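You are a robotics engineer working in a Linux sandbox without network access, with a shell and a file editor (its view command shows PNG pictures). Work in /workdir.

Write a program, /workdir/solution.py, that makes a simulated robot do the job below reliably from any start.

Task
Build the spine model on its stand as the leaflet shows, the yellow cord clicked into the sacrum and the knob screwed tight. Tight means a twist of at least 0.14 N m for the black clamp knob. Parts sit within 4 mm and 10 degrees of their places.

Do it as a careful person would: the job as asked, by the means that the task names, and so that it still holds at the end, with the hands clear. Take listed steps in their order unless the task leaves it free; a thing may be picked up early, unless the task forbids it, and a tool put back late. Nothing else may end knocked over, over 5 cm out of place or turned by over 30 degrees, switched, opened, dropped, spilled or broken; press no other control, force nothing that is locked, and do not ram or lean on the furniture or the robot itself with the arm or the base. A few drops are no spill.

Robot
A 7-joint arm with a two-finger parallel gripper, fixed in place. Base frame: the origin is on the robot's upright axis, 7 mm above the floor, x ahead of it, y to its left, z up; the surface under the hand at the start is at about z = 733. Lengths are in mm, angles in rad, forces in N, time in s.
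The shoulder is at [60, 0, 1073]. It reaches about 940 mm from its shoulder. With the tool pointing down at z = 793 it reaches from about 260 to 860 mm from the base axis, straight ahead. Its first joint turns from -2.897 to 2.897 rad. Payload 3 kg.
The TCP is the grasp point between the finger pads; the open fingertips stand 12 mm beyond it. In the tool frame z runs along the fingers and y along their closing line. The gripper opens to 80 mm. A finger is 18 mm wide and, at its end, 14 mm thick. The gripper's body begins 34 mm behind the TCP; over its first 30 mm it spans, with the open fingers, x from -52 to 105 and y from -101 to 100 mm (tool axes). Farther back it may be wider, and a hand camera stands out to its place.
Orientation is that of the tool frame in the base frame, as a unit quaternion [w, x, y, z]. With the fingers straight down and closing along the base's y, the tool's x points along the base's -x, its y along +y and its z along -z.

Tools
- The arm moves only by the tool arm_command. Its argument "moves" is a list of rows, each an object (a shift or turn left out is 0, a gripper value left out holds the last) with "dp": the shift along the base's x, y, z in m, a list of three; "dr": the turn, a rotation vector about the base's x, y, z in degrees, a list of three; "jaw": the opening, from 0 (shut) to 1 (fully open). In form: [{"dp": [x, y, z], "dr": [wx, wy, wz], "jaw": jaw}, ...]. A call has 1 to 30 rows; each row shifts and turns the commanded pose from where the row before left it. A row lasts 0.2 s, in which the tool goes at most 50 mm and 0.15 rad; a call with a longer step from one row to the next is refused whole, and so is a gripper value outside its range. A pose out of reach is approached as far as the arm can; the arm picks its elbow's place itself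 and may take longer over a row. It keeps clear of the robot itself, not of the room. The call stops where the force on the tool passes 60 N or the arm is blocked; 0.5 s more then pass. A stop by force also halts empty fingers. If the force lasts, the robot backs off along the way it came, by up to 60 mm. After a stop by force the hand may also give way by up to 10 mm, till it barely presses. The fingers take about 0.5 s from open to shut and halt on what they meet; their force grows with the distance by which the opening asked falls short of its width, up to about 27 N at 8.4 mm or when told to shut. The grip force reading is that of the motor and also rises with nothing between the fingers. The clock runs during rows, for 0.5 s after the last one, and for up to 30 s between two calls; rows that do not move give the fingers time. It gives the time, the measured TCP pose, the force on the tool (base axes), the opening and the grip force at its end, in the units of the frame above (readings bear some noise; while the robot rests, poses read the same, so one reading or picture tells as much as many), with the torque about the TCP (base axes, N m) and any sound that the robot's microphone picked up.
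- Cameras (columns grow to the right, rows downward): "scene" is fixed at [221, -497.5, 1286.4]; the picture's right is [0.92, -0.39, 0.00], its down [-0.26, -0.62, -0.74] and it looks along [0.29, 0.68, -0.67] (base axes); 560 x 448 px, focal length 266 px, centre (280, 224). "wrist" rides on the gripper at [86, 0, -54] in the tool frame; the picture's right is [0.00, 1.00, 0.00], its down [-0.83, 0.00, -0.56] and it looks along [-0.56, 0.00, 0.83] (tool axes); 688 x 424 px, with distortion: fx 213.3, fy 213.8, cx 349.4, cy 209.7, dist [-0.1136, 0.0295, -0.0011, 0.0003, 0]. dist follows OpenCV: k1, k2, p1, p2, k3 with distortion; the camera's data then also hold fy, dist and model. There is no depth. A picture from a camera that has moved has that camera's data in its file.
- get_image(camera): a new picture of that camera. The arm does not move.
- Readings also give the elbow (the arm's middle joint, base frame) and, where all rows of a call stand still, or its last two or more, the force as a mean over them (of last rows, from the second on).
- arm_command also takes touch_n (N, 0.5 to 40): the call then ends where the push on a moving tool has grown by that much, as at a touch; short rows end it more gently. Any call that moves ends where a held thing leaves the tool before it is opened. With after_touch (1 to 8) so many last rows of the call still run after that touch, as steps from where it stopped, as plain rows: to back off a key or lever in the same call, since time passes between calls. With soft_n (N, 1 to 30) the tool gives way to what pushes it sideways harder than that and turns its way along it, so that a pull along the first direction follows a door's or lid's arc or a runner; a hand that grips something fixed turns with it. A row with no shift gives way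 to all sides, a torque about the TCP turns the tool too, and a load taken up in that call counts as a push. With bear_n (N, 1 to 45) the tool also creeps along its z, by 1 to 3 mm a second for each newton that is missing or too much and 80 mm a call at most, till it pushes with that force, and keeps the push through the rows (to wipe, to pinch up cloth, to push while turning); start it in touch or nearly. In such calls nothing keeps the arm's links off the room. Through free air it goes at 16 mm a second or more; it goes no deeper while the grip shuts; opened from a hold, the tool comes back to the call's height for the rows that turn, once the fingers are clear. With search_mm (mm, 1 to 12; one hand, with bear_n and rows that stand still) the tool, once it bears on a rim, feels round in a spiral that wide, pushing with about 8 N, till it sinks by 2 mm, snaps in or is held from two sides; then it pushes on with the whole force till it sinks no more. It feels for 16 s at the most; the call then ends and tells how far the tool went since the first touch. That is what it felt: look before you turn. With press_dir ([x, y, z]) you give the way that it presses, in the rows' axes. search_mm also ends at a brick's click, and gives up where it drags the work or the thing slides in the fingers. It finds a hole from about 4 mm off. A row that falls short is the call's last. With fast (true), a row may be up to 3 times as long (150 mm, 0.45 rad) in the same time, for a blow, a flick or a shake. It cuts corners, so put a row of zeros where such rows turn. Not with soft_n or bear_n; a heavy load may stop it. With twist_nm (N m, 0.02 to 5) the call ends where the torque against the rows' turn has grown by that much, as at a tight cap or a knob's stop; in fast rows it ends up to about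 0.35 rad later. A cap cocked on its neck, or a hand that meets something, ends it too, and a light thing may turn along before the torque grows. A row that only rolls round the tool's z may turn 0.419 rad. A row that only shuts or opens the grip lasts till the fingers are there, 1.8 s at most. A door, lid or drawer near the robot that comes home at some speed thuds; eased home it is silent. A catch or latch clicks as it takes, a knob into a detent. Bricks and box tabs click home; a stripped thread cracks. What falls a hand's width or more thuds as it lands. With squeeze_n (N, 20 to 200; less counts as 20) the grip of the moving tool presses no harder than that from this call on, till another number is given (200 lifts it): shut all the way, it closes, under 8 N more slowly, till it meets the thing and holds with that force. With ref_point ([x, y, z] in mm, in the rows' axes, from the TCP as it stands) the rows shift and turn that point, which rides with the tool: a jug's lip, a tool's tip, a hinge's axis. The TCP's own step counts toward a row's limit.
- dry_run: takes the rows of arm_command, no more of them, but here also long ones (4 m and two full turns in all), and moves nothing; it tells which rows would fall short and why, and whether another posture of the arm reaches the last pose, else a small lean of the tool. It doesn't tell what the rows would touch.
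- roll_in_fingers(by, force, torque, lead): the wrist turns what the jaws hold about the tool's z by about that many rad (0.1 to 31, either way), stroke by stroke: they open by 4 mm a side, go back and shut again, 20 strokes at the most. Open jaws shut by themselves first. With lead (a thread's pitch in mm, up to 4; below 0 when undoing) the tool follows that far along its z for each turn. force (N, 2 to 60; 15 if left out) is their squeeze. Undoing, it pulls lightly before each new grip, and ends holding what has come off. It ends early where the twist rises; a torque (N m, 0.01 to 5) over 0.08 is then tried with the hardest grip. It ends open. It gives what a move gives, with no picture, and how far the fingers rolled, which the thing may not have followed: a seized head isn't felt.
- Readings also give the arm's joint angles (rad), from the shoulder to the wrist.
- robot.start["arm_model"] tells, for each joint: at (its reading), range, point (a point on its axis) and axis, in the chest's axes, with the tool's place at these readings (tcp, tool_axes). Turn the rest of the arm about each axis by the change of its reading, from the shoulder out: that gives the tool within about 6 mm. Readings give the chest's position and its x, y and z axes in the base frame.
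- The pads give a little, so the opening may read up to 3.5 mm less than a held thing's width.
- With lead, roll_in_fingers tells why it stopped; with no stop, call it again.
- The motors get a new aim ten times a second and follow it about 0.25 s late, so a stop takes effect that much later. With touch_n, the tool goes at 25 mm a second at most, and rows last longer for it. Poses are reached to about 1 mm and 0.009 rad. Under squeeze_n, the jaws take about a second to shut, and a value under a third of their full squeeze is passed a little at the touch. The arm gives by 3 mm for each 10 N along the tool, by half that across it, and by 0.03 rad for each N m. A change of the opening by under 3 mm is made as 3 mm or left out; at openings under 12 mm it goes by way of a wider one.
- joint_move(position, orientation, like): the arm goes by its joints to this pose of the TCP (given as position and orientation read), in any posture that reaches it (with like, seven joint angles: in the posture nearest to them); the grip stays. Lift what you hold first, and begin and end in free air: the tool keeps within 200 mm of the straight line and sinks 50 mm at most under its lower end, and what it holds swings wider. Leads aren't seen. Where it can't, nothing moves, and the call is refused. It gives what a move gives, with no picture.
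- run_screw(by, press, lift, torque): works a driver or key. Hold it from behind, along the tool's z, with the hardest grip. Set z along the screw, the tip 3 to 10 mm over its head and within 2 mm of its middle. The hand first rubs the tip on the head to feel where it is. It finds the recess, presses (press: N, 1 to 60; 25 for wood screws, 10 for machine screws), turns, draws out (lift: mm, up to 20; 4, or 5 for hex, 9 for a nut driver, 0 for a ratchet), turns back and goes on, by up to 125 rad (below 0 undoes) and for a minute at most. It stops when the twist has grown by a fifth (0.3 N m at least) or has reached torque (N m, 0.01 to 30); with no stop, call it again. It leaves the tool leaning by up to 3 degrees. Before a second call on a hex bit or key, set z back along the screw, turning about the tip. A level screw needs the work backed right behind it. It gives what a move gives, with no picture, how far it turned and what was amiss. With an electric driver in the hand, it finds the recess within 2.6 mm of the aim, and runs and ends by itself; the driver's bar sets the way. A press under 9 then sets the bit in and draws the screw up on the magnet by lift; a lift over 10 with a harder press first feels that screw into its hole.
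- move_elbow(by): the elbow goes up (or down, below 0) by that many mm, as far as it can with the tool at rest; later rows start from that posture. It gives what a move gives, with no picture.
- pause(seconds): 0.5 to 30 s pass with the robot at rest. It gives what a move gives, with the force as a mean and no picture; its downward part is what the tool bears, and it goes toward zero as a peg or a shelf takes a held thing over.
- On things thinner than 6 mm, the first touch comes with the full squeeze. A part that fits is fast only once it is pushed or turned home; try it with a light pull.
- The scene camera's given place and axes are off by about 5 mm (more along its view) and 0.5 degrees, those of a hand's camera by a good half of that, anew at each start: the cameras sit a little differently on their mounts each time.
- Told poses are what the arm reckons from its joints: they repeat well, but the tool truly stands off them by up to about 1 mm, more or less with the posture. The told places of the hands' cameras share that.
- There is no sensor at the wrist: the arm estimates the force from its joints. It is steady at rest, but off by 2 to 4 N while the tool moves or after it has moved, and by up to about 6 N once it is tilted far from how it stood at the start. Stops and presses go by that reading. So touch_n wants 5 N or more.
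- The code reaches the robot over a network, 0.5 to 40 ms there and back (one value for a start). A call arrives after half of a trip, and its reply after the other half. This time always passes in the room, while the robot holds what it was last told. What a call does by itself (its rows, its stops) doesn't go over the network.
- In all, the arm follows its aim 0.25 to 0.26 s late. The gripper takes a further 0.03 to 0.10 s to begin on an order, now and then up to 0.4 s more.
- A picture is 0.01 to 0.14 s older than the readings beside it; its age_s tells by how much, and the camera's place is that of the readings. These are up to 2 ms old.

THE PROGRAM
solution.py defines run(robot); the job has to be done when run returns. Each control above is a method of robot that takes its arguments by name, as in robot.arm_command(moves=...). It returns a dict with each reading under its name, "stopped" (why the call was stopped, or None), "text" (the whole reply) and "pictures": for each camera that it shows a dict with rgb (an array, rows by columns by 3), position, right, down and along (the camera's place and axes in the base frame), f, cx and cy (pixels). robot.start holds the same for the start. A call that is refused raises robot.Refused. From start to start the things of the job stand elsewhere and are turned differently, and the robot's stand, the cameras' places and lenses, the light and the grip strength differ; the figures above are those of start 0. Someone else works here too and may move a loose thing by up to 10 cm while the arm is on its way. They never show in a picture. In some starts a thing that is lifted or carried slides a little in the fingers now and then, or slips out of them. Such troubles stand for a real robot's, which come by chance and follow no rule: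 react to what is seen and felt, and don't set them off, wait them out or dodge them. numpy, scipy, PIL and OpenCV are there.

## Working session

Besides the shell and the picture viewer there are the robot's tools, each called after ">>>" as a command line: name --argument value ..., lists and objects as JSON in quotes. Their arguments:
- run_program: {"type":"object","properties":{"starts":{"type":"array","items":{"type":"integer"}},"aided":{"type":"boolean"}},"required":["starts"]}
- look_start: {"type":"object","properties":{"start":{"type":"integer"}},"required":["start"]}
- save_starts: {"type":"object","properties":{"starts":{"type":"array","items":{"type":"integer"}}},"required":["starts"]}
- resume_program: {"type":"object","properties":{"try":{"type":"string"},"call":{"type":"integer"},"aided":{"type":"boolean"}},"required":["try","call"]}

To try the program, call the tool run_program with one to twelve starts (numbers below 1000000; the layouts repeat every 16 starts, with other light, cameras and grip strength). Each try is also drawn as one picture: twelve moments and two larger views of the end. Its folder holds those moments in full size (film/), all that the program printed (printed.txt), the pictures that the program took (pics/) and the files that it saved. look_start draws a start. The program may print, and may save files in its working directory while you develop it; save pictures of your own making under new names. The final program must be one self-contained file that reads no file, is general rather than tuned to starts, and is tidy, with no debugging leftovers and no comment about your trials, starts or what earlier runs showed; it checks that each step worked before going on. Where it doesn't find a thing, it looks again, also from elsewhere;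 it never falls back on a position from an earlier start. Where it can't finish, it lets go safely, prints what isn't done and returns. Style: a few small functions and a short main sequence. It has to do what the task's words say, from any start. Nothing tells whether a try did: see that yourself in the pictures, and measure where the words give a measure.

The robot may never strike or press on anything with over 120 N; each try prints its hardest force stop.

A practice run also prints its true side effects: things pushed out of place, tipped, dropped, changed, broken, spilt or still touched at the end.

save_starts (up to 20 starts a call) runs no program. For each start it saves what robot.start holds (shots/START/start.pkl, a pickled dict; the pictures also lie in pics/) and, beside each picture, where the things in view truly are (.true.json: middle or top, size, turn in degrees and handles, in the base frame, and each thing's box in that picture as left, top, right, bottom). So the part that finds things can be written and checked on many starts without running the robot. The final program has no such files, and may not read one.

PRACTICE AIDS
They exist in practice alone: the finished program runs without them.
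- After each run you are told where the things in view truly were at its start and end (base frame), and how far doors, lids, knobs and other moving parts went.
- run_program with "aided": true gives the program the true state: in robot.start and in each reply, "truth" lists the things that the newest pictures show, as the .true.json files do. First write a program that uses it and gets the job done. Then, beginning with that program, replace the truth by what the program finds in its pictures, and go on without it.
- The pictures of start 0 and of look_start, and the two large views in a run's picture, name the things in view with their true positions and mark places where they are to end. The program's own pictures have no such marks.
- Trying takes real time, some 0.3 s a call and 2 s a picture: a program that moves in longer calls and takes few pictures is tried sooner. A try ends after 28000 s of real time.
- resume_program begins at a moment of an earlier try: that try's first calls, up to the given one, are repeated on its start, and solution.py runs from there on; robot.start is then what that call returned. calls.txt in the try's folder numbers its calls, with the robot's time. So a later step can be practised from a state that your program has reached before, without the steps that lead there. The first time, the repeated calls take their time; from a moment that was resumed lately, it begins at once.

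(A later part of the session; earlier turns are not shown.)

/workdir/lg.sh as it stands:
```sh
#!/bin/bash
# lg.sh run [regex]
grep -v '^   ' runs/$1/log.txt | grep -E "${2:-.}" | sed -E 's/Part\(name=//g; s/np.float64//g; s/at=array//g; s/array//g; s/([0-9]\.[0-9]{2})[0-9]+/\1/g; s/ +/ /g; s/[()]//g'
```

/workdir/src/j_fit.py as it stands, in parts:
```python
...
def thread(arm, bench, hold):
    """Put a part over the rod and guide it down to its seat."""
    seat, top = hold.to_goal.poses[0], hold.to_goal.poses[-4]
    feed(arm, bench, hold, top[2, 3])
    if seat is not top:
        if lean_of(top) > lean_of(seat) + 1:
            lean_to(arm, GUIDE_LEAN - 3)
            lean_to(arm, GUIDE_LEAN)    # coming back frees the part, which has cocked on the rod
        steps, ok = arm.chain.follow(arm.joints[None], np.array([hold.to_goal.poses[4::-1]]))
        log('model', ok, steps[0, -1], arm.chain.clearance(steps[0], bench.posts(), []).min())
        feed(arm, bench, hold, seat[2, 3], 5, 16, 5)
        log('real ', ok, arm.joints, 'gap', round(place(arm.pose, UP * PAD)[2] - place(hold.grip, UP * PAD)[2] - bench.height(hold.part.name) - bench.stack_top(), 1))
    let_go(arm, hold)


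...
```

>>> run_program --starts '[80,81,82,83,84,86,89,90,91,92,94,95]' --aided true

```text
start 80: the program ran to its end; ended at 1875 s after 1342 calls; force stops 0; side effects: none; picture: runs/029_start80/film.png
truly, at the start (base frame, mm): model stand middle [476.0, -76.0, 881.0], turned 113.0 degrees; model sacrum middle [695.0, 102.0, 758.0], turned 25.0 degrees; grey spinal disc middle [583.0, -302.0, 738.0], turned 54.0 degrees; red tipped vertebra middle [691.0, 583.0, 748.0], turned -140.0 degrees; red spinal disc middle [522.0, 139.0, 738.0], turned 126.0 degrees; orange tipped vertebra middle [374.0, 278.0, 748.0], turned -131.0 degrees; grey spinal disc middle [747.0, -256.0, 738.0], turned 84.0 degrees; green tipped vertebra middle [735.0, 262.0, 748.0], turned -48.0 degrees; grey spinal disc middle [443.0, -224.0, 738.0], turned -115.0 degrees; blue tipped vertebra middle [875.0, -210.0, 748.0], turned -152.0 degrees; grey spinal disc middle [721.0, -66.0, 738.0], turned 148.0 degrees; purple tipped vertebra middle [355.0, 485.0, 748.0], turned -48.0 degrees; grey spinal disc middle [794.0, 8.0, 738.0], turned -26.0 degrees; black tipped vertebra middle [619.0, 386.0, 748.0], turned 32.0 degrees; yellow spinal cord rod middle [798.0, -147.0, 861.0], turned 13.0 degrees; black clamp knob middle [811.0, -81.0, 742.0], turned -99.0 degrees
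truly, at the end (base frame, mm): model stand middle [479.0, -74.0, 881.0], turned 111.0 degrees; model sacrum middle [476.0, -75.0, 774.0], turned 112.0 degrees; grey spinal disc middle [488.0, -71.0, 914.0], turned 113.0 degrees; red tipped vertebra middle [466.0, -77.0, 825.0], turned 107.0 degrees; red spinal disc middle [487.0, -71.0, 841.0], turned 108.0 degrees; orange tipped vertebra middle [465.0, -76.0, 862.0], turned 105.0 degrees; grey spinal disc middle [488.0, -70.0, 986.0], turned 109.0 degrees; green tipped vertebra middle [467.0, -80.0, 898.0], turned 114.0 degrees; grey spinal disc middle [487.0, -71.0, 804.0], turned -75.0 degrees; blue tipped vertebra middle [466.0, -80.0, 934.0], turned 113.0 degrees; grey spinal disc middle [488.0, -71.0, 877.0], turned 112.0 degrees; purple tipped vertebra middle [467.0, -79.0, 970.0], turned 112.0 degrees; grey spinal disc middle [487.0, -71.0, 950.0], turned -72.0 degrees; black tipped vertebra middle [465.0, -79.0, 1007.0], turned 111.0 degrees; yellow spinal cord rod middle [462.0, -81.0, 887.0], turned 122.0 degrees; black clamp knob middle [488.0, -71.0, 1027.0], turned 55.0 degrees
Trying again: the sacrum has been moved.
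Trying again: the stand has been moved.
Trying again: the stand has been moved.
Trying again: the L5 slipped out of the fingers.
Trying again: the grey disc slipped out of the fingers.
The spine model is built.

start 81: the program ran to its end; ended at 683 s after 529 calls; force stops 0; side effects: none; picture: runs/029_start81/film.png
truly, at the start (base frame, mm): model stand middle [691.0, -235.0, 887.0], turned -133.0 degrees; model sacrum middle [601.0, 48.0, 768.0], turned -105.0 degrees; grey spinal disc middle [476.0, -470.0, 748.0], turned 162.0 degrees; red tipped vertebra middle [736.0, 302.0, 759.0], turned -118.0 degrees; red spinal disc middle [782.0, -466.0, 748.0], turned -127.0 degrees; orange tipped vertebra middle [390.0, 54.0, 759.0], turned 176.0 degrees; grey spinal disc middle [543.0, -176.0, 748.0], turned -19.0 degrees; green tipped vertebra middle [715.0, -50.0, 759.0], turned -62.0 degrees; grey spinal disc middle [594.0, -552.0, 748.0], turned -153.0 degrees; blue tipped vertebra middle [719.0, -565.0, 759.0], turned 149.0 degrees; grey spinal disc middle [564.0, -66.0, 748.0], turned 52.0 degrees; purple tipped vertebra middle [429.0, 192.0, 759.0], turned -48.0 degrees; grey spinal disc middle [608.0, -456.0, 748.0], turned -131.0 degrees; black tipped vertebra middle [613.0, 205.0, 759.0], turned -85.0 degrees; yellow spinal cord rod middle [704.0, -413.0, 868.0], turned -2.0 degrees; black clamp knob middle [472.0, -165.0, 752.0], turned 179.0 degrees
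truly, at the end (base frame, mm): model stand middle [691.0, -235.0, 887.0], turned -133.0 degrees; model sacrum middle [582.0, 64.0, 768.0], turned -104.0 degrees; grey spinal disc middle [476.0, -470.0, 748.0], turned 162.0 degrees; red spinal disc middle [782.0, -466.0, 748.0], turned -127.0 degrees; orange tipped vertebra middle [390.0, 54.0, 759.0], turned 176.0 degrees; grey spinal disc middle [543.0, -176.0, 748.0], turned -19.0 degrees; green tipped vertebra middle [715.0, -50.0, 759.0], turned -62.0 degrees; grey spinal disc middle [594.0, -552.0, 748.0], turned -153.0 degrees; blue tipped vertebra middle [719.0, -565.0, 759.0], turned 149.0 degrees; grey spinal disc middle [564.0, -66.0, 748.0], turned 52.0 degrees; purple tipped vertebra middle [429.0, 192.0, 759.0], turned -48.0 degrees; grey spinal disc middle [608.0, -456.0, 748.0], turned -131.0 degrees; black tipped vertebra middle [613.0, 205.0, 759.0], turned -85.0 degrees; yellow spinal cord rod middle [704.0, -413.0, 868.0], turned -2.0 degrees; black clamp knob middle [472.0, -165.0, 752.0], turned 179.0 degrees; spine model leaflet middle [940.0, 73.0, 871.0], turned -97.0 degrees
Trying again: the sacrum has been moved.
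Trying again: the sacrum has been moved.
Stopped: the sacrum could not be fitted. Not done: sacrum, cord, grey disc, L5, red disc, L4, grey disc, L3, grey disc, L2, grey disc, L1, grey disc, T12, knob.

start 82: the program ran to its end; ended at 4091 s after 2776 calls; force stops 0; side effects: none; picture: runs/029_start82/film.png
truly, at the start (base frame, mm): model stand middle [621.0, 286.0, 894.0], turned -150.0 degrees; model sacrum middle [632.0, 97.0, 770.0], turned -142.0 degrees; grey spinal disc middle [888.0, 238.0, 750.0], turned -87.0 degrees; red tipped vertebra middle [498.0, 720.0, 760.0], turned -7.0 degrees; red spinal disc middle [746.0, 5.0, 750.0], turned 52.0 degrees; orange tipped vertebra middle [347.0, 293.0, 760.0], turned 154.0 degrees; grey spinal disc middle [539.0, 141.0, 750.0], turned -16.0 degrees; green tipped vertebra middle [780.0, 329.0, 760.0], turned 166.0 degrees; grey spinal disc middle [497.0, 247.0, 750.0], turned 139.0 degrees; blue tipped vertebra middle [781.0, 159.0, 760.0], turned 64.0 degrees; grey spinal disc middle [916.0, -114.0, 750.0], turned -147.0 degrees; purple tipped vertebra middle [491.0, 385.0, 760.0], turned 121.0 degrees; grey spinal disc middle [791.0, -93.0, 750.0], turned 64.0 degrees; black tipped vertebra middle [596.0, 433.0, 760.0], turned -111.0 degrees; yellow spinal cord rod middle [843.0, 102.0, 874.0], turned 30.0 degrees; black clamp knob middle [634.0, -108.0, 754.0], turned 164.0 degrees
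truly, at the end (base frame, mm): model stand middle [583.0, 232.0, 894.0], turned -106.0 degrees; model sacrum middle [586.0, 231.0, 786.0], turned -106.0 degrees; red tipped vertebra middle [594.0, 226.0, 837.0], turned -112.0 degrees; orange tipped vertebra middle [594.0, 226.0, 874.0], turned -111.0 degrees; green tipped vertebra middle [594.0, 226.0, 910.0], turned -112.0 degrees; blue tipped vertebra middle [595.0, 226.0, 947.0], turned -111.0 degrees; grey spinal disc middle [573.0, 235.0, 999.0], turned -104.0 degrees; purple tipped vertebra middle [596.0, 228.0, 983.0], turned -106.0 degrees; grey spinal disc middle [573.0, 235.0, 962.0], turned -115.0 degrees; black tipped vertebra middle [595.0, 226.0, 1020.0], turned -112.0 degrees; black clamp knob middle [574.0, 235.0, 1042.0], turned -134.0 degrees
Trying again: the grey disc is out of reach.
Trying again: the fingers did not close on the grey disc.
Trying again: the stand is not to be seen.
Trying again: the stand's plate could not be measured.
Trying again: the stand's plate could not be measured.
Trying again: the stand's plate could not be measured.
Trying again: the stand's plate could not be measured.
Trying again: the stand's plate could not be measured.
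Trying again: the knob was not found.
Trying again: the knob was not found.
Trying again: the knob was not found.
Trying again: the knob was not found.
Trying again: the knob was not found.
Trying again: the knob was not found.
Trying again: the knob was not found.
Trying again: the knob was not found.
Trying again: the knob was not found.
Trying again: the knob was not found.
Trying again: the knob was not found.
Trying again: the knob was not found.
Trying again: the knob was not found.
Trying again: the knob was not found.
Stopped: the knob could not be fitted. Not done: knob.

start 83: the program ran to its end; ended at 1245 s after 864 calls; force stops 0; side effects: none; picture: runs/029_start83/film.png
truly, at the start (base frame, mm): model stand middle [836.0, 88.0, 888.0], turned -93.0 degrees; model sacrum middle [473.0, 438.0, 764.0], turned 83.0 degrees; grey spinal disc middle [508.0, 166.0, 744.0], turned -106.0 degrees; red tipped vertebra middle [690.0, 544.0, 755.0], turned 150.0 degrees; red spinal disc middle [569.0, 10.0, 744.0], turned 42.0 degrees; orange tipped vertebra middle [482.0, 271.0, 755.0], turned 20.0 degrees; grey spinal disc middle [588.0, 130.0, 744.0], turned -18.0 degrees; green tipped vertebra middle [644.0, 309.0, 755.0], turned 45.0 degrees; grey spinal disc middle [627.0, -223.0, 744.0], turned 79.0 degrees; blue tipped vertebra middle [686.0, 58.0, 755.0], turned -154.0 degrees; grey spinal disc middle [478.0, 27.0, 744.0], turned 40.0 degrees; purple tipped vertebra middle [542.0, 585.0, 755.0], turned 177.0 degrees; grey spinal disc middle [383.0, -145.0, 744.0], turned -89.0 degrees; black tipped vertebra middle [761.0, 356.0, 755.0], turned 5.0 degrees; yellow spinal cord rod middle [729.0, -79.0, 868.0], turned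 -4.0 degrees; black clamp knob middle [910.0, -102.0, 748.0], turned -90.0 degrees
truly, at the end (base frame, mm): model stand middle [786.0, 82.0, 888.0], turned -97.0 degrees; model sacrum middle [788.0, 82.0, 781.0], turned -99.0 degrees; grey spinal disc middle [775.0, 83.0, 884.0], turned 81.0 degrees; red tipped vertebra middle [798.0, 81.0, 832.0], turned -97.0 degrees; red spinal disc middle [775.0, 84.0, 847.0], turned -96.0 degrees; orange tipped vertebra middle [798.0, 81.0, 868.0], turned -96.0 degrees; grey spinal disc middle [775.0, 83.0, 811.0], turned -91.0 degrees; green tipped vertebra middle [798.0, 81.0, 905.0], turned -97.0 degrees; grey spinal disc middle [776.0, 84.0, 957.0], turned -91.0 degrees; blue tipped vertebra middle [799.0, 82.0, 941.0], turned -96.0 degrees; grey spinal disc middle [776.0, 84.0, 920.0], turned -101.0 degrees; purple tipped vertebra middle [799.0, 82.0, 977.0], turned -96.0 degrees; yellow spinal cord rod middle [803.0, 80.0, 894.0], turned -102.0 degrees
The spine model is built.

start 84: the program ran to its end; ended at 5021 s after 3520 calls; force stops 0; side effects: none; picture: runs/029_start84/film.png
truly, at the start (base frame, mm): model stand middle [682.0, 158.0, 892.0], turned -93.0 degrees; model sacrum middle [440.0, 29.0, 767.0], turned -176.0 degrees; grey spinal disc middle [462.0, -82.0, 747.0], turned 24.0 degrees; red tipped vertebra middle [683.0, 484.0, 758.0], turned 95.0 degrees; red spinal disc middle [543.0, 79.0, 747.0], turned 153.0 degrees; orange tipped vertebra middle [576.0, 451.0, 758.0], turned -3.0 degrees; grey spinal disc middle [556.0, -199.0, 747.0], turned -84.0 degrees; green tipped vertebra middle [848.0, 68.0, 758.0], turned -67.0 degrees; grey spinal disc middle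 [808.0, 230.0, 747.0], turned -3.0 degrees; blue tipped vertebra middle [711.0, -44.0, 758.0], turned 5.0 degrees; grey spinal disc middle [633.0, -141.0, 747.0], turned -4.0 degrees; purple tipped vertebra middle [617.0, 313.0, 758.0], turned -138.0 degrees; grey spinal disc middle [815.0, -347.0, 747.0], turned 73.0 degrees; black tipped vertebra middle [797.0, 319.0, 758.0], turned -4.0 degrees; yellow spinal cord rod middle [774.0, -171.0, 872.0], turned 3.0 degrees; black clamp knob middle [470.0, -300.0, 751.0], turned 100.0 degrees
truly, at the end (base frame, mm): model stand middle [667.0, 165.0, 892.0], turned -97.0 degrees; model sacrum middle [669.0, 165.0, 784.0], turned -95.0 degrees; grey spinal disc middle [657.0, 166.0, 924.0], turned -98.0 degrees; red tipped vertebra middle [680.0, 165.0, 835.0], turned -95.0 degrees; orange tipped vertebra middle [680.0, 164.0, 872.0], turned -94.0 degrees; grey spinal disc middle [657.0, 166.0, 961.0], turned -96.0 degrees; green tipped vertebra middle [680.0, 164.0, 908.0], turned -94.0 degrees; blue tipped vertebra middle [680.0, 161.0, 945.0], turned -102.0 degrees; yellow spinal cord rod middle [685.0, 163.0, 898.0], turned -94.0 degrees
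Trying again: the stand is not to be seen.
Trying again: the knob was not found.
Trying again: the knob was not found.
Trying again: the knob was not found.
Trying again: the knob was not found.
Trying again: the knob was not found.
Trying again: the knob was not found.
Trying again: the knob was not found.
Trying again: the knob was not found.
Trying again: the knob was not found.
Trying again: the knob was not found.
Trying again: the knob was not found.
Trying again: the knob was not found.
Trying again: the knob was not found.
Trying again: the knob was not found.
Trying again: the knob was not found.
Trying again: the knob was not found.
Trying again: the knob was not found.
Trying again: the knob was not found.
Trying again: the knob was not found.
Stopped: the knob could not be fitted. Not done: knob.

start 86: the program ran to its end; ended at 1229 s after 835 calls; force stops 0; side effects: none; picture: runs/029_start86/film.png
truly, at the start (base frame, mm): model stand middle [645.0, 175.0, 889.0], turned 171.0 degrees; model sacrum middle [441.0, 241.0, 765.0], turned 12.0 degrees; grey spinal disc middle [494.0, 100.0, 745.0], turned 21.0 degrees; red tipped vertebra middle [433.0, 390.0, 756.0], turned 130.0 degrees; red spinal disc middle [702.0, 24.0, 745.0], turned -117.0 degrees; orange tipped vertebra middle [783.0, 305.0, 756.0], turned -85.0 degrees; grey spinal disc middle [404.0, -86.0, 745.0], turned -98.0 degrees; green tipped vertebra middle [638.0, 332.0, 756.0], turned 7.0 degrees; grey spinal disc middle [373.0, 128.0, 745.0], turned 80.0 degrees; blue tipped vertebra middle [811.0, -34.0, 756.0], turned -139.0 degrees; grey spinal disc middle [703.0, -157.0, 745.0], turned 126.0 degrees; purple tipped vertebra middle [570.0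, 661.0, 756.0], turned 3.0 degrees; grey spinal disc middle [605.0, -172.0, 745.0], turned -58.0 degrees; black tipped vertebra middle [691.0, 497.0, 756.0], turned 21.0 degrees; yellow spinal cord rod middle [687.0, -95.0, 869.0], turned -9.0 degrees; black clamp knob middle [569.0, -98.0, 749.0], turned 34.0 degrees
truly, at the end (base frame, mm): model stand middle [647.0, 180.0, 889.0], turned 161.0 degrees; model sacrum middle [646.0, 177.0, 782.0], turned 161.0 degrees; red tipped vertebra middle [642.0, 168.0, 832.0], turned 159.0 degrees; red spinal disc middle [651.0, 189.0, 848.0], turned -20.0 degrees; orange tipped vertebra middle [645.0, 167.0, 869.0], turned 167.0 degrees; green tipped vertebra middle [644.0, 167.0, 905.0], turned 162.0 degrees; grey spinal disc middle [651.0, 189.0, 884.0], turned 157.0 degrees; blue tipped vertebra middle [644.0, 167.0, 941.0], turned 165.0 degrees; purple tipped vertebra middle [642.0, 167.0, 978.0], turned 159.0 degrees; grey spinal disc middle [650.0, 189.0, 920.0], turned 160.0 degrees; black tipped vertebra middle [642.0, 167.0, 1014.0], turned 161.0 degrees; yellow spinal cord rod middle [641.0, 162.0, 895.0], turned 146.0 degrees; black clamp knob middle [650.0, 189.0, 1035.0], turned 79.0 degrees
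The spine model is built.

start 89: the program ran to its end; ended at 3789 s after 2676 calls; force stops 0; side effects: none; picture: runs/029_start89/film.png
truly, at the start (base frame, mm): model stand middle [419.0, 332.0, 883.0], turned 34.0 degrees; model sacrum middle [567.0, 419.0, 759.0], turned -29.0 degrees; grey spinal disc middle [532.0, 151.0, 739.0], turned 39.0 degrees; red tipped vertebra middle [320.0, 760.0, 749.0], turned -44.0 degrees; red spinal disc middle [697.0, 107.0, 739.0], turned 156.0 degrees; orange tipped vertebra middle [175.0, 734.0, 749.0], turned 111.0 degrees; grey spinal disc middle [672.0, 269.0, 739.0], turned 14.0 degrees; green tipped vertebra middle [481.0, 645.0, 749.0], turned -45.0 degrees; grey spinal disc middle [558.0, 274.0, 739.0], turned -97.0 degrees; blue tipped vertebra middle [786.0, 309.0, 749.0], turned -165.0 degrees; grey spinal disc middle [872.0, 132.0, 739.0], turned -156.0 degrees; purple tipped vertebra middle [405.0, 521.0, 749.0], turned 117.0 degrees; grey spinal disc middle [671.0, 181.0, 739.0], turned -17.0 degrees; black tipped vertebra middle [296.0, 454.0, 749.0], turned 24.0 degrees; yellow spinal cord rod middle [745.0, 239.0, 863.0], turned 33.0 degrees; black clamp knob middle [686.0, 457.0, 743.0], turned 113.0 degrees
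truly, at the end (base frame, mm): model stand middle [420.0, 332.0, 883.0], turned 35.0 degrees; model sacrum middle [418.0, 334.0, 775.0], turned 34.0 degrees; grey spinal disc middle [532.0, 151.0, 739.0], turned 39.0 degrees; red tipped vertebra middle [320.0, 760.0, 749.0], turned -44.0 degrees; red spinal disc middle [697.0, 107.0, 739.0], turned 156.0 degrees; orange tipped vertebra middle [175.0, 734.0, 749.0], turned 111.0 degrees; grey spinal disc middle [672.0, 269.0, 739.0], turned 14.0 degrees; green tipped vertebra middle [481.0, 645.0, 749.0], turned -45.0 degrees; grey spinal disc middle [425.0, 324.0, 806.0], turned -142.0 degrees; blue tipped vertebra middle [786.0, 309.0, 749.0], turned -165.0 degrees; grey spinal disc middle [872.0, 132.0, 739.0], turned -156.0 degrees; purple tipped vertebra middle [405.0, 521.0, 749.0], turned 117.0 degrees; grey spinal disc middle [671.0, 181.0, 739.0], turned -17.0 degrees; black tipped vertebra middle [296.0, 454.0, 749.0], turned 24.0 degrees; yellow spinal cord rod middle [410.0, 348.0, 889.0], turned 68.0 degrees; black clamp knob middle [686.0, 457.0, 743.0], turned 113.0 degrees
Trying again: the L5 was not found.
Trying again: the L5 was not found.
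Trying again: the L5 was not found.
Trying again: the L5 was not found.
Trying again: the L5 was not found.
Trying again: the L5 was not found.
Trying again: the L5 was not found.
Trying again: the L5 was not found.
Trying again: the L5 was not found.
Trying again: the L5 was not found.
Trying again: the L5 was not found.
Trying again: the L5 was not found.
Trying again: the L5 was not found.
Trying again: the L5 was not found.
Trying again: the L5 was not found.
Trying again: the L5 was not found.
Trying again: the L5 was not found.
Trying again: the L5 was not found.
Trying again: the L5 was not found.
Trying again: the L5 was not found.
Stopped: the L5 could not be fitted. Not done: L5, red disc, L4, grey disc, L3, grey disc, L2, grey disc, L1, grey disc, T12, knob.

start 90: the program ran to its end; ended at 1340 s after 999 calls; force stops 0; side effects: none; picture: runs/029_start90/film.png
truly, at the start (base frame, mm): model stand middle [475.0, 116.0, 880.0], turned 121.0 degrees; model sacrum middle [336.0, 582.0, 765.0], turned 66.0 degrees; grey spinal disc middle [795.0, 325.0, 746.0], turned -161.0 degrees; red tipped vertebra middle [556.0, 546.0, 756.0], turned 115.0 degrees; red spinal disc middle [669.0, 19.0, 746.0], turned 5.0 degrees; orange tipped vertebra middle [293.0, 330.0, 756.0], turned 87.0 degrees; grey spinal disc middle [579.0, -25.0, 746.0], turned -35.0 degrees; green tipped vertebra middle [630.0, 139.0, 756.0], turned 132.0 degrees; grey spinal disc middle [555.0, 365.0, 746.0], turned 158.0 degrees; blue tipped vertebra middle [620.0, -104.0, 756.0], turned -166.0 degrees; grey spinal disc middle [492.0, -229.0, 746.0], turned -95.0 degrees; purple tipped vertebra middle [557.0, 661.0, 756.0], turned 8.0 degrees; grey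 spinal disc middle [795.0, -39.0, 746.0], turned 111.0 degrees; black tipped vertebra middle [450.0, 452.0, 756.0], turned -100.0 degrees; yellow spinal cord rod middle [721.0, -33.0, 861.0], turned 11.0 degrees; black clamp knob middle [810.0, -101.0, 750.0], turned -138.0 degrees
truly, at the end (base frame, mm): model stand middle [476.0, 116.0, 880.0], turned 121.0 degrees; model sacrum middle [473.0, 114.0, 780.0], turned 120.0 degrees; grey spinal disc middle [484.0, 120.0, 976.0], turned 118.0 degrees; red tipped vertebra middle [465.0, 110.0, 827.0], turned 120.0 degrees; orange tipped vertebra middle [466.0, 109.0, 861.0], turned 120.0 degrees; green tipped vertebra middle [466.0, 109.0, 894.0], turned 120.0 degrees; blue tipped vertebra middle [466.0, 110.0, 928.0], turned 117.0 degrees; purple tipped vertebra middle [465.0, 110.0, 961.0], turned 116.0 degrees; black tipped vertebra middle [467.0, 106.0, 995.0], turned 130.0 degrees; yellow spinal cord rod middle [461.0, 107.0, 885.0], turned 133.0 degrees; black clamp knob middle [484.0, 120.0, 1015.0], turned -124.0 degrees
The spine model is built.

start 91: the program ran to its end; ended at 1420 s after 1012 calls; force stops 1, the hardest at 78 N; side effects: none; picture: runs/029_start91/film.png
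truly, at the start (base frame, mm): model stand middle [637.0, 114.0, 871.0], turned 172.0 degrees; model sacrum middle [643.0, 270.0, 758.0], turned -174.0 degrees; grey spinal disc middle [590.0, -181.0, 739.0], turned -158.0 degrees; red tipped vertebra middle [701.0, 579.0, 749.0], turned -170.0 degrees; red spinal disc middle [764.0, 91.0, 739.0], turned -142.0 degrees; orange tipped vertebra middle [459.0, 184.0, 749.0], turned 178.0 degrees; grey spinal disc middle [494.0, -4.0, 739.0], turned 174.0 degrees; green tipped vertebra middle [333.0, 407.0, 749.0], turned 96.0 degrees; grey spinal disc middle [604.0, -294.0, 739.0], turned -127.0 degrees; blue tipped vertebra middle [385.0, -85.0, 749.0], turned 160.0 degrees; grey spinal disc middle [828.0, -64.0, 739.0], turned 168.0 degrees; purple tipped vertebra middle [592.0, 477.0, 749.0], turned 65.0 degrees; grey spinal disc middle [633.0, -82.0, 739.0], turned 154.0 degrees; black tipped vertebra middle [677.0, 367.0, 749.0], turned -152.0 degrees; yellow spinal cord rod middle [743.0, -140.0, 852.0], turned 5.0 degrees; black clamp knob middle [785.0, -275.0, 743.0], turned -25.0 degrees
truly, at the end (base frame, mm): model stand middle [683.0, 122.0, 871.0], turned 130.0 degrees; model sacrum middle [682.0, 121.0, 773.0], turned 129.0 degrees; grey spinal disc middle [690.0, 128.0, 933.0], turned -50.0 degrees; red tipped vertebra middle [674.0, 117.0, 819.0], turned 124.0 degrees; orange tipped vertebra middle [674.0, 117.0, 852.0], turned 124.0 degrees; green tipped vertebra middle [675.0, 115.0, 885.0], turned 130.0 degrees; grey spinal disc middle [691.0, 129.0, 966.0], turned -48.0 degrees; blue tipped vertebra middle [673.0, 115.0, 919.0], turned 126.0 degrees; grey spinal disc middle [691.0, 129.0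, 900.0], turned 125.0 degrees; purple tipped vertebra middle [675.0, 113.0, 952.0], turned 134.0 degrees; black tipped vertebra middle [706.0, 113.0, 985.0], turned -133.0 degrees; yellow spinal cord rod middle [671.0, 112.0, 876.0], turned 136.0 degrees; black clamp knob middle [690.0, 128.0, 1005.0], turned -159.0 degrees
The spine model is built.

start 92: the program ran to its end; ended at 6718 s after 4215 calls; force stops 0; side effects: none; picture: runs/029_start92/film.png
truly, at the start (base frame, mm): model stand middle [642.0, -53.0, 881.0], turned -8.0 degrees; model sacrum middle [490.0, -120.0, 763.0], turned 180.0 degrees; grey spinal disc middle [663.0, -272.0, 743.0], turned 165.0 degrees; red tipped vertebra middle [706.0, 399.0, 753.0], turned 152.0 degrees; red spinal disc middle [540.0, -355.0, 743.0], turned 24.0 degrees; orange tipped vertebra middle [374.0, 371.0, 753.0], turned 54.0 degrees; grey spinal disc middle [662.0, -395.0, 743.0], turned -30.0 degrees; green tipped vertebra middle [613.0, 241.0, 753.0], turned 167.0 degrees; grey spinal disc middle [470.0, 27.0, 743.0], turned 147.0 degrees; blue tipped vertebra middle [778.0, -251.0, 753.0], turned 95.0 degrees; grey spinal disc middle [664.0, -198.0, 743.0], turned 82.0 degrees; purple tipped vertebra middle [577.0, 418.0, 753.0], turned 10.0 degrees; grey spinal disc middle [649.0, -466.0, 743.0], turned 48.0 degrees; black tipped vertebra middle [504.0, 142.0, 753.0], turned 59.0 degrees; yellow spinal cord rod middle [723.0, -294.0, 862.0], turned 7.0 degrees; black clamp knob middle [582.0, -282.0, 747.0], turned -128.0 degrees
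truly, at the end (base frame, mm): model stand middle [624.0, -53.0, 881.0], turned -12.0 degrees; model sacrum middle [625.0, -51.0, 778.0], turned -12.0 degrees; grey spinal disc middle [663.0, -272.0, 743.0], turned 165.0 degrees; red tipped vertebra middle [706.0, 399.0, 753.0], turned 152.0 degrees; red spinal disc middle [540.0, -355.0, 743.0], turned 24.0 degrees; orange tipped vertebra middle [374.0, 371.0, 753.0], turned 54.0 degrees; grey spinal disc middle [662.0, -395.0, 743.0], turned -30.0 degrees; green tipped vertebra middle [613.0, 241.0, 753.0], turned 167.0 degrees; grey spinal disc middle [470.0, 27.0, 743.0], turned 147.0 degrees; blue tipped vertebra middle [778.0, -251.0, 753.0], turned 95.0 degrees; grey spinal disc middle [664.0, -198.0, 743.0], turned 82.0 degrees; purple tipped vertebra middle [577.0, 418.0, 753.0], turned 10.0 degrees; grey spinal disc middle [649.0, -466.0, 743.0], turned 48.0 degrees; black tipped vertebra middle [504.0, 142.0, 753.0], turned 59.0 degrees; yellow spinal cord rod middle [657.0, -171.0, 782.0], turned 21.0 degrees; black clamp knob middle [582.0, -282.0, 747.0], turned -128.0 degrees
Trying again: the cord slipped out of the fingers.
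Trying again: the cord was not found.
Trying again: the cord was not found.
Trying again: the cord was not found.
Trying again: the cord was not found.
Trying again: the cord was not found.
Trying again: the cord was not found.
Trying again: the cord was not found.
Trying again: the cord was not found.
Trying again: the cord was not found.
Trying again: the cord was not found.
Trying again: the cord was not found.
Trying again: the cord was not found.
Trying again: the cord was not found.
Trying again: the cord was not found.
Trying again: the cord was not found.
Trying again: the cord was not found.
Trying again: the cord was not found.
Trying again: the cord was not found.
Trying again: the cord was not found.
Stopped: the cord could not be fitted. Not done: cord, grey disc, L5, red disc, L4, grey disc, L3, grey disc, L2, grey disc, L1, grey disc, T12, knob.

start 94: the program ran to its end; ended at 5472 s after 3713 calls; force stops 0; side effects: none; picture: runs/029_start94/film.png
truly, at the start (base frame, mm): model stand middle [584.0, 491.0, 896.0], turned 34.0 degrees; model sacrum middle [315.0, 530.0, 771.0], turned 32.0 degrees; grey spinal disc middle [666.0, 381.0, 750.0], turned -70.0 degrees; red tipped vertebra middle [442.0, 765.0, 761.0], turned 107.0 degrees; red spinal disc middle [617.0, -45.0, 750.0], turned -119.0 degrees; orange tipped vertebra middle [323.0, 706.0, 761.0], turned 161.0 degrees; grey spinal disc middle [838.0, 71.0, 750.0], turned -92.0 degrees; green tipped vertebra middle [740.0, 308.0, 761.0], turned -139.0 degrees; grey spinal disc middle [663.0, 106.0, 750.0], turned 25.0 degrees; blue tipped vertebra middle [621.0, 261.0, 761.0], turned -39.0 degrees; grey spinal disc middle [410.0, 293.0, 750.0], turned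 -32.0 degrees; purple tipped vertebra middle [341.0, 392.0, 761.0], turned -147.0 degrees; grey spinal disc middle [458.0, 219.0, 750.0], turned 74.0 degrees; black tipped vertebra middle [465.0, 582.0, 761.0], turned -116.0 degrees; yellow spinal cord rod middle [808.0, 147.0, 875.0], turned 32.0 degrees; black clamp knob middle [869.0, -94.0, 754.0], turned -72.0 degrees
truly, at the end (base frame, mm): model stand middle [586.0, 490.0, 896.0], turned 35.0 degrees; model sacrum middle [584.0, 491.0, 787.0], turned 35.0 degrees; red tipped vertebra middle [579.0, 500.0, 839.0], turned 36.0 degrees; orange tipped vertebra middle [578.0, 500.0, 876.0], turned 37.0 degrees; grey spinal disc middle [838.0, 71.0, 750.0], turned -92.0 degrees; green tipped vertebra middle [579.0, 501.0, 912.0], turned 34.0 degrees; grey spinal disc middle [592.0, 482.0, 965.0], turned 38.0 degrees; blue tipped vertebra middle [578.0, 501.0, 949.0], turned 35.0 degrees; purple tipped vertebra middle [363.0, 481.0, 784.0], turned -156.0 degrees; black tipped vertebra middle [465.0, 582.0, 761.0], turned -116.0 degrees; yellow spinal cord rod middle [575.0, 504.0, 902.0], turned 67.0 degrees; black clamp knob middle [869.0, -94.0, 754.0], turned -72.0 degrees; spine model leaflet middle [753.0, 714.0, 877.0], turned -61.0 degrees
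Trying again: the L1 slipped out of the fingers.
Trying again: the L1 was not found.
Trying again: the L1 was not found.
Trying again: the L1 was not found.
Trying again: the L1 was not found.
Trying again: the L1 was not found.
Trying again: the L1 was not found.
Trying again: the L1 was not found.
Trying again: the L1 was not found.
Trying again: the L1 was not found.
Trying again: the L1 was not found.
Trying again: the L1 was not found.
Trying again: the L1 was not found.
Trying again: the L1 was not found.
Trying again: the L1 was not found.
Trying again: the L1 was not found.
Trying again: the L1 was not found.
Trying again: the L1 was not found.
Trying again: the L1 was not found.
Trying again: the L1 was not found.
Stopped: the L1 could not be fitted. Not done: L1, grey disc, T12, knob.

start 95: the program ran to its end; ended at 1603 s after 1204 calls; force stops 0; side effects: none; picture: runs/029_start95/film.png
truly, at the start (base frame, mm): model stand middle [640.0, 90.0, 885.0], turned 79.0 degrees; model sacrum middle [304.0, 162.0, 763.0], turned 77.0 degrees; grey spinal disc middle [719.0, -351.0, 744.0], turned 116.0 degrees; red tipped vertebra middle [638.0, 374.0, 754.0], turned 11.0 degrees; red spinal disc middle [702.0, -62.0, 744.0], turned -66.0 degrees; orange tipped vertebra middle [446.0, 299.0, 754.0], turned -27.0 degrees; grey spinal disc middle [568.0, -267.0, 744.0], turned -43.0 degrees; green tipped vertebra middle [381.0, 31.0, 754.0], turned -16.0 degrees; grey spinal disc middle [616.0, -132.0, 744.0], turned -173.0 degrees; blue tipped vertebra middle [830.0, -97.0, 754.0], turned -115.0 degrees; grey spinal disc middle [693.0, -141.0, 744.0], turned -4.0 degrees; purple tipped vertebra middle [429.0, 478.0, 754.0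], turned 38.0 degrees; grey spinal disc middle [836.0, -223.0, 744.0], turned 112.0 degrees; black tipped vertebra middle [714.0, 275.0, 754.0], turned -179.0 degrees; yellow spinal cord rod middle [776.0, -198.0, 865.0], turned 15.0 degrees; black clamp knob middle [385.0, -126.0, 748.0], turned -173.0 degrees
truly, at the end (base frame, mm): model stand middle [627.0, 85.0, 885.0], turned 82.0 degrees; model sacrum middle [625.0, 86.0, 779.0], turned 83.0 degrees; grey spinal disc middle [636.0, 84.0, 988.0], turned -96.0 degrees; red tipped vertebra middle [614.0, 89.0, 829.0], turned 78.0 degrees; orange tipped vertebra middle [614.0, 85.0, 865.0], turned 89.0 degrees; green tipped vertebra middle [614.0, 86.0, 901.0], turned 85.0 degrees; blue tipped vertebra middle [613.0, 87.0, 936.0], turned 83.0 degrees; purple tipped vertebra middle [614.0, 86.0, 972.0], turned 87.0 degrees; grey spinal disc middle [636.0, 84.0, 952.0], turned 86.0 degrees; black tipped vertebra middle [613.0, 88.0, 1008.0], turned 82.0 degrees; yellow spinal cord rod middle [610.0, 88.0, 890.0], turned 96.0 degrees; black clamp knob middle [637.0, 84.0, 1028.0], turned 68.0 degrees
The spine model is built.
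```

```bash
cd /workdir; for s in 80 82 83 84 86 90 91 95; do echo "== $s"; ./lg.sh 029_start$s "^(stroke|tighten)" | sed -E "s/'model', //; s/'black', //; s/, 0\]?//g; s/\[//g; s/\]//g; s/,//g; s/tighten/t/" | awk '/^stroke/{s=$0; if(n){print s; s=""}; next} {if(s){print s; s=""}; n++; a=$0; print a}' | tail -9; done
```

```text
== 80
t 0 -0.07 110.9 -1.9 -1.6 15.0 479 -74 881 111 488 -71 1027 112
t 0 0.14 110.7 -1.5 -1.7 17.1 479 -74 881 111 488 -71 1027 102
t 0 0.09 110.9 -2.3 -2.2 16.5 479 -74 881 111 488 -71 1027 93
t 0 0.03 110.8 -3.1 -1.6 16.4 479 -74 881 111 488 -71 1027 83
t 0 0.12 111.0 -0.8 -2.1 16.6 479 -74 881 111 488 -71 1027 74
t 0 0.08 111.0 -1.8 -0.6 16.4 479 -74 881 111 488 -71 1027 65
t 0 -0.01 110.7 -2.5 -3.3 13.6 479 -74 881 111 488 -71 1027 61
t 1 -0.05 110.7 -0.9.5 -0.2 479 -74 881 111 488 -71 1027 55
t 2 -0.1 110.8 0.3 -1.7 -0.8 479 -74 881 111 488 -71 1027 55
== 82
== 83
stroke 7 0.34 -5.0.5 15.1 786 82 888 -97 776 83 1034 -31
t 1 -0.01 263.4 -0.8 -0.4.5 786 82 888 -97 776 83 1034 -31
t 2 0.13 262.9 -0.4.8.4 786 82 888 -97 776 83 1034 -31
== 84
t 0 -0.02 262.5 1.5 4.9 17.1 671 167 892 -98 661 168 1040 -98
t 0 0.05 262.8 4.0 5.6 15.2 671 167 892 -98 661 168 1040 -108
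t 0 -0.02 262.6 3.8 6.0 14.1 671 167 892 -98 661 168 1040 -118
t 0 0.02 262.5 4.2 7.1 13.1 671 166 892 -98 661 168 1040 -128
t 0 0.15 262.4 4.6 6.8 14.2 671 166 893 -98 661 167 1040 -138
t 0 0.15 262.3 6.2 6.2 14.0 671 166 893 -98 660 167 1040 -148
t 0 0.06 261.6 4.3 5.5 12.9 669 165 892 -98 659 166 1040 -158
t 0 -0.05 261.8 5.2 4.8 13.0 669 165 892 -98 659 166 1040 -168
t 0 -0.01 262.6 3.9 4.8 13.2 668 165 892 -97 658 166 1040 -178
== 86
t 0 -0.06 170.7 -4.5 -1.3 17.8 648 180 889 171 649 190 1035 158
t 0 0.02 170.7 -5.0 -1.5 17.6 648 180 889 171 649 190 1035 148
t 0 0.05 170.9 -2.0 1.2 17.2 648 180 889 171 649 190 1035 138
t 0 0.03 171.0 -4.9 -2.3 17.5 648 180 889 171 649 190 1035 128
t 0 -0.14 171.0 -4.3 -0.6 18.9 648 180 889 171 649 190 1035 118
t 0 -0.08 170.9 -5.2 -1.6 16.1 648 180 889 171 649 190 1035 108
t 0 0.1 171.1 -5.9 -1.4 15.3 648 180 889 171 649 190 1035 98
t 0 0.41 170.7 -0.9 1.3 14.5 648 180 889 171 650 190 1035 89
t 0 0.39 161.2 -2.5 -2.5 16.2 647 180 889 161 650 189 1035 79
== 90
t 0 -0.18 121.4 -3.0 -4.1 13.4 476 115 880 121 483 120 1015 -70
t 0 0.0 120.6 -4.8 -3.5 14.3 476 115 880 121 484 120 1015 -80
stroke 9 -0.03 -5.9 -2.3 20.5 476 115 880 121 484 120 1015 -80
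t 0 0.07 121.2 -8.4.3 19.1 476 115 880 121 484 120 1015 -90
t 0 0.0 121.0 -5.5 -0.5 21.9 476 115 880 121 484 120 1015 -100
t 0 0.04 121.0 -6.5 -1.9 20.8 476 115 880 121 484 120 1015 -110
t 0 0.15 120.8 -5.8 1.2 23.0 476 115 880 121 484 120 1015 -120
t 1 -0.16 120.8 0.8.1.0 476 116 880 121 484 120 1015 -124
t 2 0.01 120.9 0.6 -1.3 -0.2 476 116 880 121 484 120 1015 -124
== 91
t 0 -0.02 -948.1 -2.4 -2.4 14.6 682 121 871 132 689 127 1005 -83
t 0 0.16 -948.1 -4.2 -1.3 16.3 682 121 871 132 689 127 1005 -93
t 0 -0.04 -948.0 -5.6 1.4 18.6 682 121 871 132 689 127 1005 -103
t 0 0.09 -948.2 -4.3 -1.0 16.9 682 121 871 132 689 127 1005 -113
t 0 -0.02 -948.3 -1.6 1.0 16.0 682 121 871 132 689 127 1005 -123
t 0 0.05 -948.4 -4.6 -0.3 15.7 683 121 871 132 690 128 1005 -133
t 0 -0.01 -949.0 -3.6 3.2 14.4 683 122 871 131 690 128 1005 -142
t 0 0.23 -949.1 -1.8 1.8 14.8 683 122 871 131 690 128 1005 -152
t 0 0.5 -950.3 -2.1 1.0 14.4 683 122 871 130 690 128 1005 -159
== 95
t 0 -0.08 82.2 -4.3 -1.7 17.0 627 85 885 82 637 84 1028 125
t 0 0.08 82.2 -7.2 -1.7 19.0 627 85 885 82 637 84 1028 115
t 0 0.04 82.4 -5.3 -3.7 17.1 627 85 885 82 637 84 1028 105
t 0 -0.02 82.4 -5.1 -5.5 16.1 627 85 885 82 637 84 1028 94
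stroke 9 0.12 -5.4 -5.2 18.0 627 85 885 82 637 84 1028 94
t 0 0.12 82.4 -7.5 -3.5 18.7 627 85 885 82 637 84 1028 85
t 0 0.2 82.7 -6.2 -3.5 18.4 627 85 885 82 637 84 1028 75
t 1 0.01 82.6 -2.6 -5.3 -0.6 627 85 885 82 637 84 1028 68
t 2 0.08 82.5 0.2 -3.5 1.6 627 85 885 82 637 84 1028 68
```

```bash
cd /workdir && for s in 82 83 84 91; do echo "== $s"; grep -E "^(stroke|TROUBLE the stand)" runs/029_start$s/log.txt | sed -E "s/'model', //; s/'black', //; s/[][(),]//g" | head -14; done; echo; awk '/^STEP 14/{p=1} p' runs/029_start82/log.txt | grep -n -m1 TROUBLE;  awk '/^STEP 14/{p=1} p' runs/029_start82/log.txt | awk '/^feed knob/{p=1} p' | head -30 | sed -E "s/q \[.*\] //" | cut -c1-200
```

```text
== 82
stroke 0 -0.15 -4.6 -0.5 17.8 621 286 894 -150 0 616 295 1047 15 0
stroke 1 -0.03 -4.3 -0.1 16.5 621 286 894 -150 0 616 295 1046 105 0
stroke 2 -0.19 -1.2 1.8 16.0 621 286 894 -150 0 616 295 1045 -165 0
stroke 3 -0.22 -6.9 0.5 19.7 621 286 894 -150 0 616 295 1045 -75 0
stroke 4 -0.02 -1.9 -2.6 14.4 621 286 894 -150 0 616 295 1044 15 0
stroke 5 -0.39 4.5 9.8 18.3 621 286 894 -150 0 616 295 1043 106 0
TROUBLE the stand is not to be seen
TROUBLE the stand's plate could not be measured
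TROUBLE the stand's plate could not be measured
TROUBLE the stand's plate could not be measured
TROUBLE the stand's plate could not be measured
TROUBLE the stand's plate could not be measured
== 83
stroke 0 0.14 -3.8 -0.8 12.6 786 82 888 -97 0 776 83 1039 -52 0
stroke 1 0.01 -1.0 -0.3 11.9 786 82 888 -97 0 776 83 1039 37 0
stroke 2 0.08 1.1 -3.6 10.9 786 82 888 -97 0 776 83 1038 130 0
stroke 3 0.08 -6.4 3.1 11.9 786 82 888 -97 0 776 83 1037 -141 0
stroke 4 -0.03 -0.9 -2.5 12.0 786 82 888 -97 0 776 83 1036 -49 0
stroke 5 0.04 2.4 -4.2 11.0 786 82 888 -97 0 776 83 1035 40 0
stroke 6 0.34 -2.0 1.7 6.0 786 82 888 -97 0 776 84 1035 131 0
stroke 7 0.34 -5.0 0.5 15.1 786 82 888 -97 0 776 83 1034 -31 0
== 84
stroke 0 -0.13 3.6 -0.6 11.2 679 159 892 -94 0 669 160 1046 6 0
stroke 1 -0.16 4.7 -3.8 17.2 677 160 892 -93 0 667 161 1045 96 0
stroke 2 -0.16 0.2 -0.9 11.4 673 163 892 -93 0 663 164 1044 -175 0
stroke 3 -0.1 2.2 6.1 13.6 669 165 892 -95 0 658 166 1043 -85 0
stroke 4 -0.03 3.9 0.3 14.5 672 166 892 -96 0 662 167 1042 5 0
stroke 5 -0.1 2.4 -1.1 15.6 672 165 892 -97 0 662 166 1042 95 0
stroke 6 -0.16 6.0 1.5 13.5 672 165 892 -97 0 662 167 1041 -176 0
stroke 7 -0.16 -5.1 -0.1 17.2 672 166 892 -97 0 662 167 1040 -38 0
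TROUBLE the stand is not to be seen
== 91
stroke 0 -0.17 -4.0 0.5 16.6 680 114 871 137 0 686 121 1010 112 0
stroke 1 -0.06 -2.7 -3.2 9.4 680 115 871 136 0 686 122 1009 -157 0
stroke 2 0.03 -2.6 4.3 14.4 680 116 871 136 0 686 122 1008 -68 0
stroke 3 0.08 -2.5 1.8 15.6 680 117 871 135 0 687 124 1008 23 0
stroke 4 0.04 -5.2 2.7 15.7 681 118 871 134 0 687 124 1007 112 0
stroke 5 0.03 1.3 -4.2 14.4 681 118 871 134 0 687 124 1006 -158 0
stroke 6 0.06 -6.4 -0.6 13.9 681 118 871 134 0 687 125 1006 -68 0
stroke 7 0.06 -4.5 -0.2 16.9 681 118 871 134 0 688 125 1006 -115 0
stroke 8 0.06 -3.9 0.6 15.2 682 120 871 132 0 689 127 1005 -22 0

125:TROUBLE the stand is not to be seen
feed knob 2.5 [-1.2, -1.0, 3.5] False
   > 821 1266.7 (1663) [616.2, 295.9, 1052.7] F [1.5, -2.3, 0.2] Mz -0.05 w 39.5 
   > 822 1267.4 (1663) [616.3, 295.9, 1052.8] F [-0.5, 0.4, -0.3] Mz 0.07 w 39.5 
   pic 186
stand [-3.05  1.58] -0.8 0.74
   > 824 1268.2 (1665) [616.6, 296.2, 1054.9] F [2.8, -0.7, 0.1] Mz 0.05 w 39.5 
   > 825 1269.0 (1665) [615.3, 295.1, 1055.8] F [1.5, 0.1, -0.9] Mz 0.03 w 39.5 
   > 826 1269.7 (1665) [616.4, 294.9, 1054.9] F [0.9, 0.3, 1.2] Mz 0.07 w 39.5 
   > 827 1270.5 (1666) [615.7, 296.4, 1055.2] F [0.9, -1.7, 1.3] Mz 0.0 w 39.5 
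   > 828 1271.2 (1666) [615.5, 295.4, 1055.3] F [1.1, -0.3, 0.5] Mz -0.03 w 39.5 
   > 829 1271.9 (1667) [616.5, 295.5, 1055.0] F [2.4, -0.5, 1.8] Mz -0.08 w 39.5 
   > 830 1272.9 (1676) [616.1, 295.9, 1055.0] F [-0.8, 2.0, 0.5] Mz -0.18 w 27.5 
   > 831 1274.2 (1699) [616.0, 295.9, 1055.0] F [-4.1, -0.7, 17.3] Mz -0.18 w 27.5 
   > 832 1277.1 (1745) [615.1, 296.6, 1054.2] F [-4.6, -0.5, 17.8] Mz -0.15 w 27.5 
stroke 0 -0.15 [-4.6, -0.5, 17.8] [('model', [621, 286, 894], -150, 0), ('black', [616, 295, 1047], 15, 0)]
   > 833 1278.3 (1766) [615.2, 296.6, 1054.2] F [-3.5, 1.0, 7.0] Mz -0.17 w 27.5 
   > 834 1279.6 (1780) [615.2, 296.5, 1054.1] F [0.7, -1.4, 1.2] Mz -0.17 w 39.5 
   > 835 1282.5 (1781) [616.2, 295.4, 1051.1] F [2.8, -1.0, 0.5] Mz -0.23 w 39.5 
   pic 187
stand [-3.05  1.5 ] -1.2 0.76
   > 837 1283.5 (1782) [616.4, 295.6, 1055.1] F [0.4, -1.5, 0.2] Mz -0.17 w 39.5 
   > 838 1284.3 (1783) [616.4, 295.9, 1055.0] F [0.7, -1.4, 0.5] Mz -0.19 w 39.5 
   > 839 1285.0 (1783) [615.6, 296.1, 1053.9] F [1.8, -1.0, 0.1] Mz -0.21 w 39.5 
   > 840 1285.7 (1784) [615.3, 294.8, 1054.1] F [1.6, -0.3, 0.1] Mz -0.17 w 39.5 
   > 841 1286.5 (1784) [616.5, 296.0, 1054.2] F [1.1, -0.7, -0.3] Mz -0.16 w 39.5 
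   > 842 1287.2 (1785) [616.4, 295.9, 1054.0] F [1.1, -0.8, -0.3] Mz -0.14 w 39.5 
   > 843 1288.2 (1793) [616.0, 295.9, 1053.9] F [-1.4, 0.7, -0.6] Mz -0.1 w 27.0 
   > 844 1289.5 (1815) [616.0, 295.9, 1053.8] F [-4.0, -1.4, 16.3] Mz -0.11 w 27.0 
   > 845 1292.4 (1855) [615.4, 296.2, 1053.2] F [-4.3, -0.1, 16.5] Mz -0.03 w 27.0 
stroke 1 -0.03 [-4.3, -0.1, 16.5] [('model', [621, 286, 894], -150, 0), ('black', [616, 295, 1046], 105, 0)]
```

```bash
cd /workdir && awk '/^stroke 4/{p=1} p' runs/029_start82/log.txt | head -42 | sed -E "s/q \[.*\] //; s/\([0-9]+\) //" | cut -c1-130; echo; awk '/^stroke 7/{p=1} p' runs/029_start84/log.txt | grep -B8 -m1 TROUBLE | sed -E "s/q \[.*\] //; s/\([0-9]+\) //" | cut -c1-130;  awk '/^stroke 7/{p=1} p' runs/029_start84/log.txt | grep -m28 '^stand' | tr -d '\n' | sed 's/stand//g; s/  */ /g'
```

```text
stroke 4 -0.02 [-1.9, -2.6, 14.4] [('model', [621, 286, 894], -150, 0), ('black', [616, 295, 1044], 15, 0)]
   > 877 1332.8 [615.4, 296.0, 1051.4] F [-0.6, -1.3, 5.8] Mz 0.01 w 27.4 
   > 878 1334.0 [615.3, 296.0, 1051.3] F [1.0, -0.4, -1.8] Mz 0.01 w 39.4 
   > 879 1336.9 [615.8, 295.3, 1047.7] F [0.9, -1.0, 1.2] Mz -0.25 w 39.4 
   pic 191
stand [ -1.97 -21.04] -181.2 0.36
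   > 881 1338.0 [615.5, 277.0, 1051.8] F [-0.5, 6.3, -0.1] Mz -0.12 w 39.8 
   > 882 1338.7 [617.7, 272.4, 1052.6] F [-1.1, 5.3, 3.0] Mz -0.19 w 40.0 
   > 883 1339.5 [617.5, 272.5, 1052.5] F [-1.1, 5.4, 3.8] Mz -0.2 w 40.0 
   > 884 1340.2 [616.8, 273.5, 1052.4] F [-2.1, 4.9, 4.4] Mz -0.23 w 40.0 
   > 885 1340.9 [616.7, 273.5, 1052.4] F [-1.8, 5.0, 4.4] Mz -0.23 w 40.0 
   > 886 1341.7 [617.4, 272.7, 1052.4] F [-3.3, 3.6, 3.7] Mz -0.16 w 40.0 
   > 887 1342.6 [617.2, 273.0, 1053.7] F [-1.9, 4.1, 4.1] Mz -0.13 w 27.2 
   > 888 1343.9 [616.7, 274.4, 1053.2] F [-9.8, 2.8, 23.1] Mz -0.14 w 27.2 
   > 889 1346.8 [619.1, 275.4, 1050.8] F [4.5, 9.8, 18.3] Mz -0.39 w 26.6 
stroke 5 -0.39 [4.5, 9.8, 18.3] [('model', [621, 286, 894], -150, 0), ('black', [616, 295, 1043], 106, 0)]
   > 890 1348.0 [619.5, 274.1, 1051.1] F [4.7, 9.1, 10.8] Mz -0.23 w 26.6 
   > 891 1349.9 [619.4, 277.1, 1048.4] F [3.4, 3.1, -3.0] Mz -0.1 w 40.2 
   > 892 1353.0 [619.1, 269.5, 1045.5] F [0.4, -0.6, 1.0] Mz -0.31 w 39.7 
   pic 192
   > 894 1353.9 [619.0, 269.7, 1045.7] F [0.5, -0.2, 1.8] Mz -0.3 w 39.7 
   > 895 1354.8 [619.0, 269.8, 1083.2] F [1.7, 1.3, -1.2] Mz -0.19 w 39.7 
TROUBLE the stand is not to be seen
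STEP 14 call 895
inspect knob
   > 896 1355.8 [579.2, 276.4, 1064.8] F [-0.4, -0.5, -2.2] Mz -0.17 w 39.7 
   pic 193
   > 898 1358.8 [597.0, 332.2, 1065.0] F [0.2, -1.8, 0.9] Mz -0.19 w 39.7 
   pic 194
   > 900 1361.8 [652.7, 314.7, 1065.0] F [0.6, -0.2, 0.3] Mz -0.07 w 39.7 
   pic 195
   > 902 1365.0 [635.5, 259.7, 1064.1] F [1.7, -0.4, -0.5] Mz -0.02 w 39.7 
   pic 196
TROUBLE the stand's plate could not be measured
STEP 14 call 903
inspect knob
   > 904 1366.0 [635.3, 259.6, 1065.1] F [2.3, -0.1, -1.6] Mz 0.05 w 39.7 
   pic 197
   > 906 1369.1 [652.0, 314.7, 1065.4] F [1.7, -0.4, 0.1] Mz -0.01 w 39.7 
   pic 198
   > 908 1372.1 [597.1, 331.1, 1063.4] F [0.7, -1.1, -0.2] Mz -0.34 w 39.7 
   pic 199

   > 924 1248.9 [659.6, 169.1, 1048.1] F [3.9, 4.8, 13.2] Mz -0.14 w 27.7 
   pic 174
stand [-7.41  6.08] -2.9 0.71
tighten 0 -0.01 262.6 [3.9, 4.8, 13.2] [('model', [668, 165, 892], -97, 0), ('black', [658, 166, 1040], -178, 0)]
   > 926 1250.2 [659.2, 168.9, 1048.1] F [2.2, 3.6, 12.4] Mz -0.15 w 27.7 
   pic 175
   > 928 1251.7 [659.1, 169.0, 1048.1] F [-0.8, 2.2, -1.5] Mz -0.18 w 39.7 
   > 929 1252.6 [657.2, 166.9, 1073.0] F [-0.3, 2.3, -2.0] Mz -0.08 w 39.7 
TROUBLE the stand is not to be seen
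 [-4.36 8.36] -3.0 0.69 [-4.64 8.03] -2.8 0.65 [-4.15 7.97] -3.0 0.64 [-4.76 8.02] -3.0 0.75 [-4.77 8.47] -3.3 0.66 [-4.59 8.49] -3.1 0.71 [-4.44 8.17] -2.8 0.85 [-4.5 8.31] -3.0 0.73 [-4.47 8.37] -3.1 0.72 [-4.34 8.3 ] -3.2 0.77 [-4.42 7.96] -3.3 0.79 [-6.19 6.75] -3.9 0.78 [-6.53 6.69] -3.7 0.68 [-7.41 6.08] -2.9 0.71 [-8.94 6.32] -2.2 0.63 [ 0.1 -0.07] -0.1 0.68 [-0.17 0.21] -0.0 0.63 [ 0.15 -0.06] -0.0 0.69 [ 0.24 -0.07] -0.1 0.66 [-0.13 -0.04] -0.1 0.65 [ 0.06 -0.03] 0.0 0.67 [-0.32 0.19] 0.1 0.69 [ 0.32 -0.06] -0.1 0.65 [0.07 0.05] 0.1 0.65 [2.47 3.78] 0.1 0.64 [-0.05 0.14] -0.3 0.65 [-0.05 -0. ] 0.5 0.69 [0.14 0.02] -0.2 0.64
```

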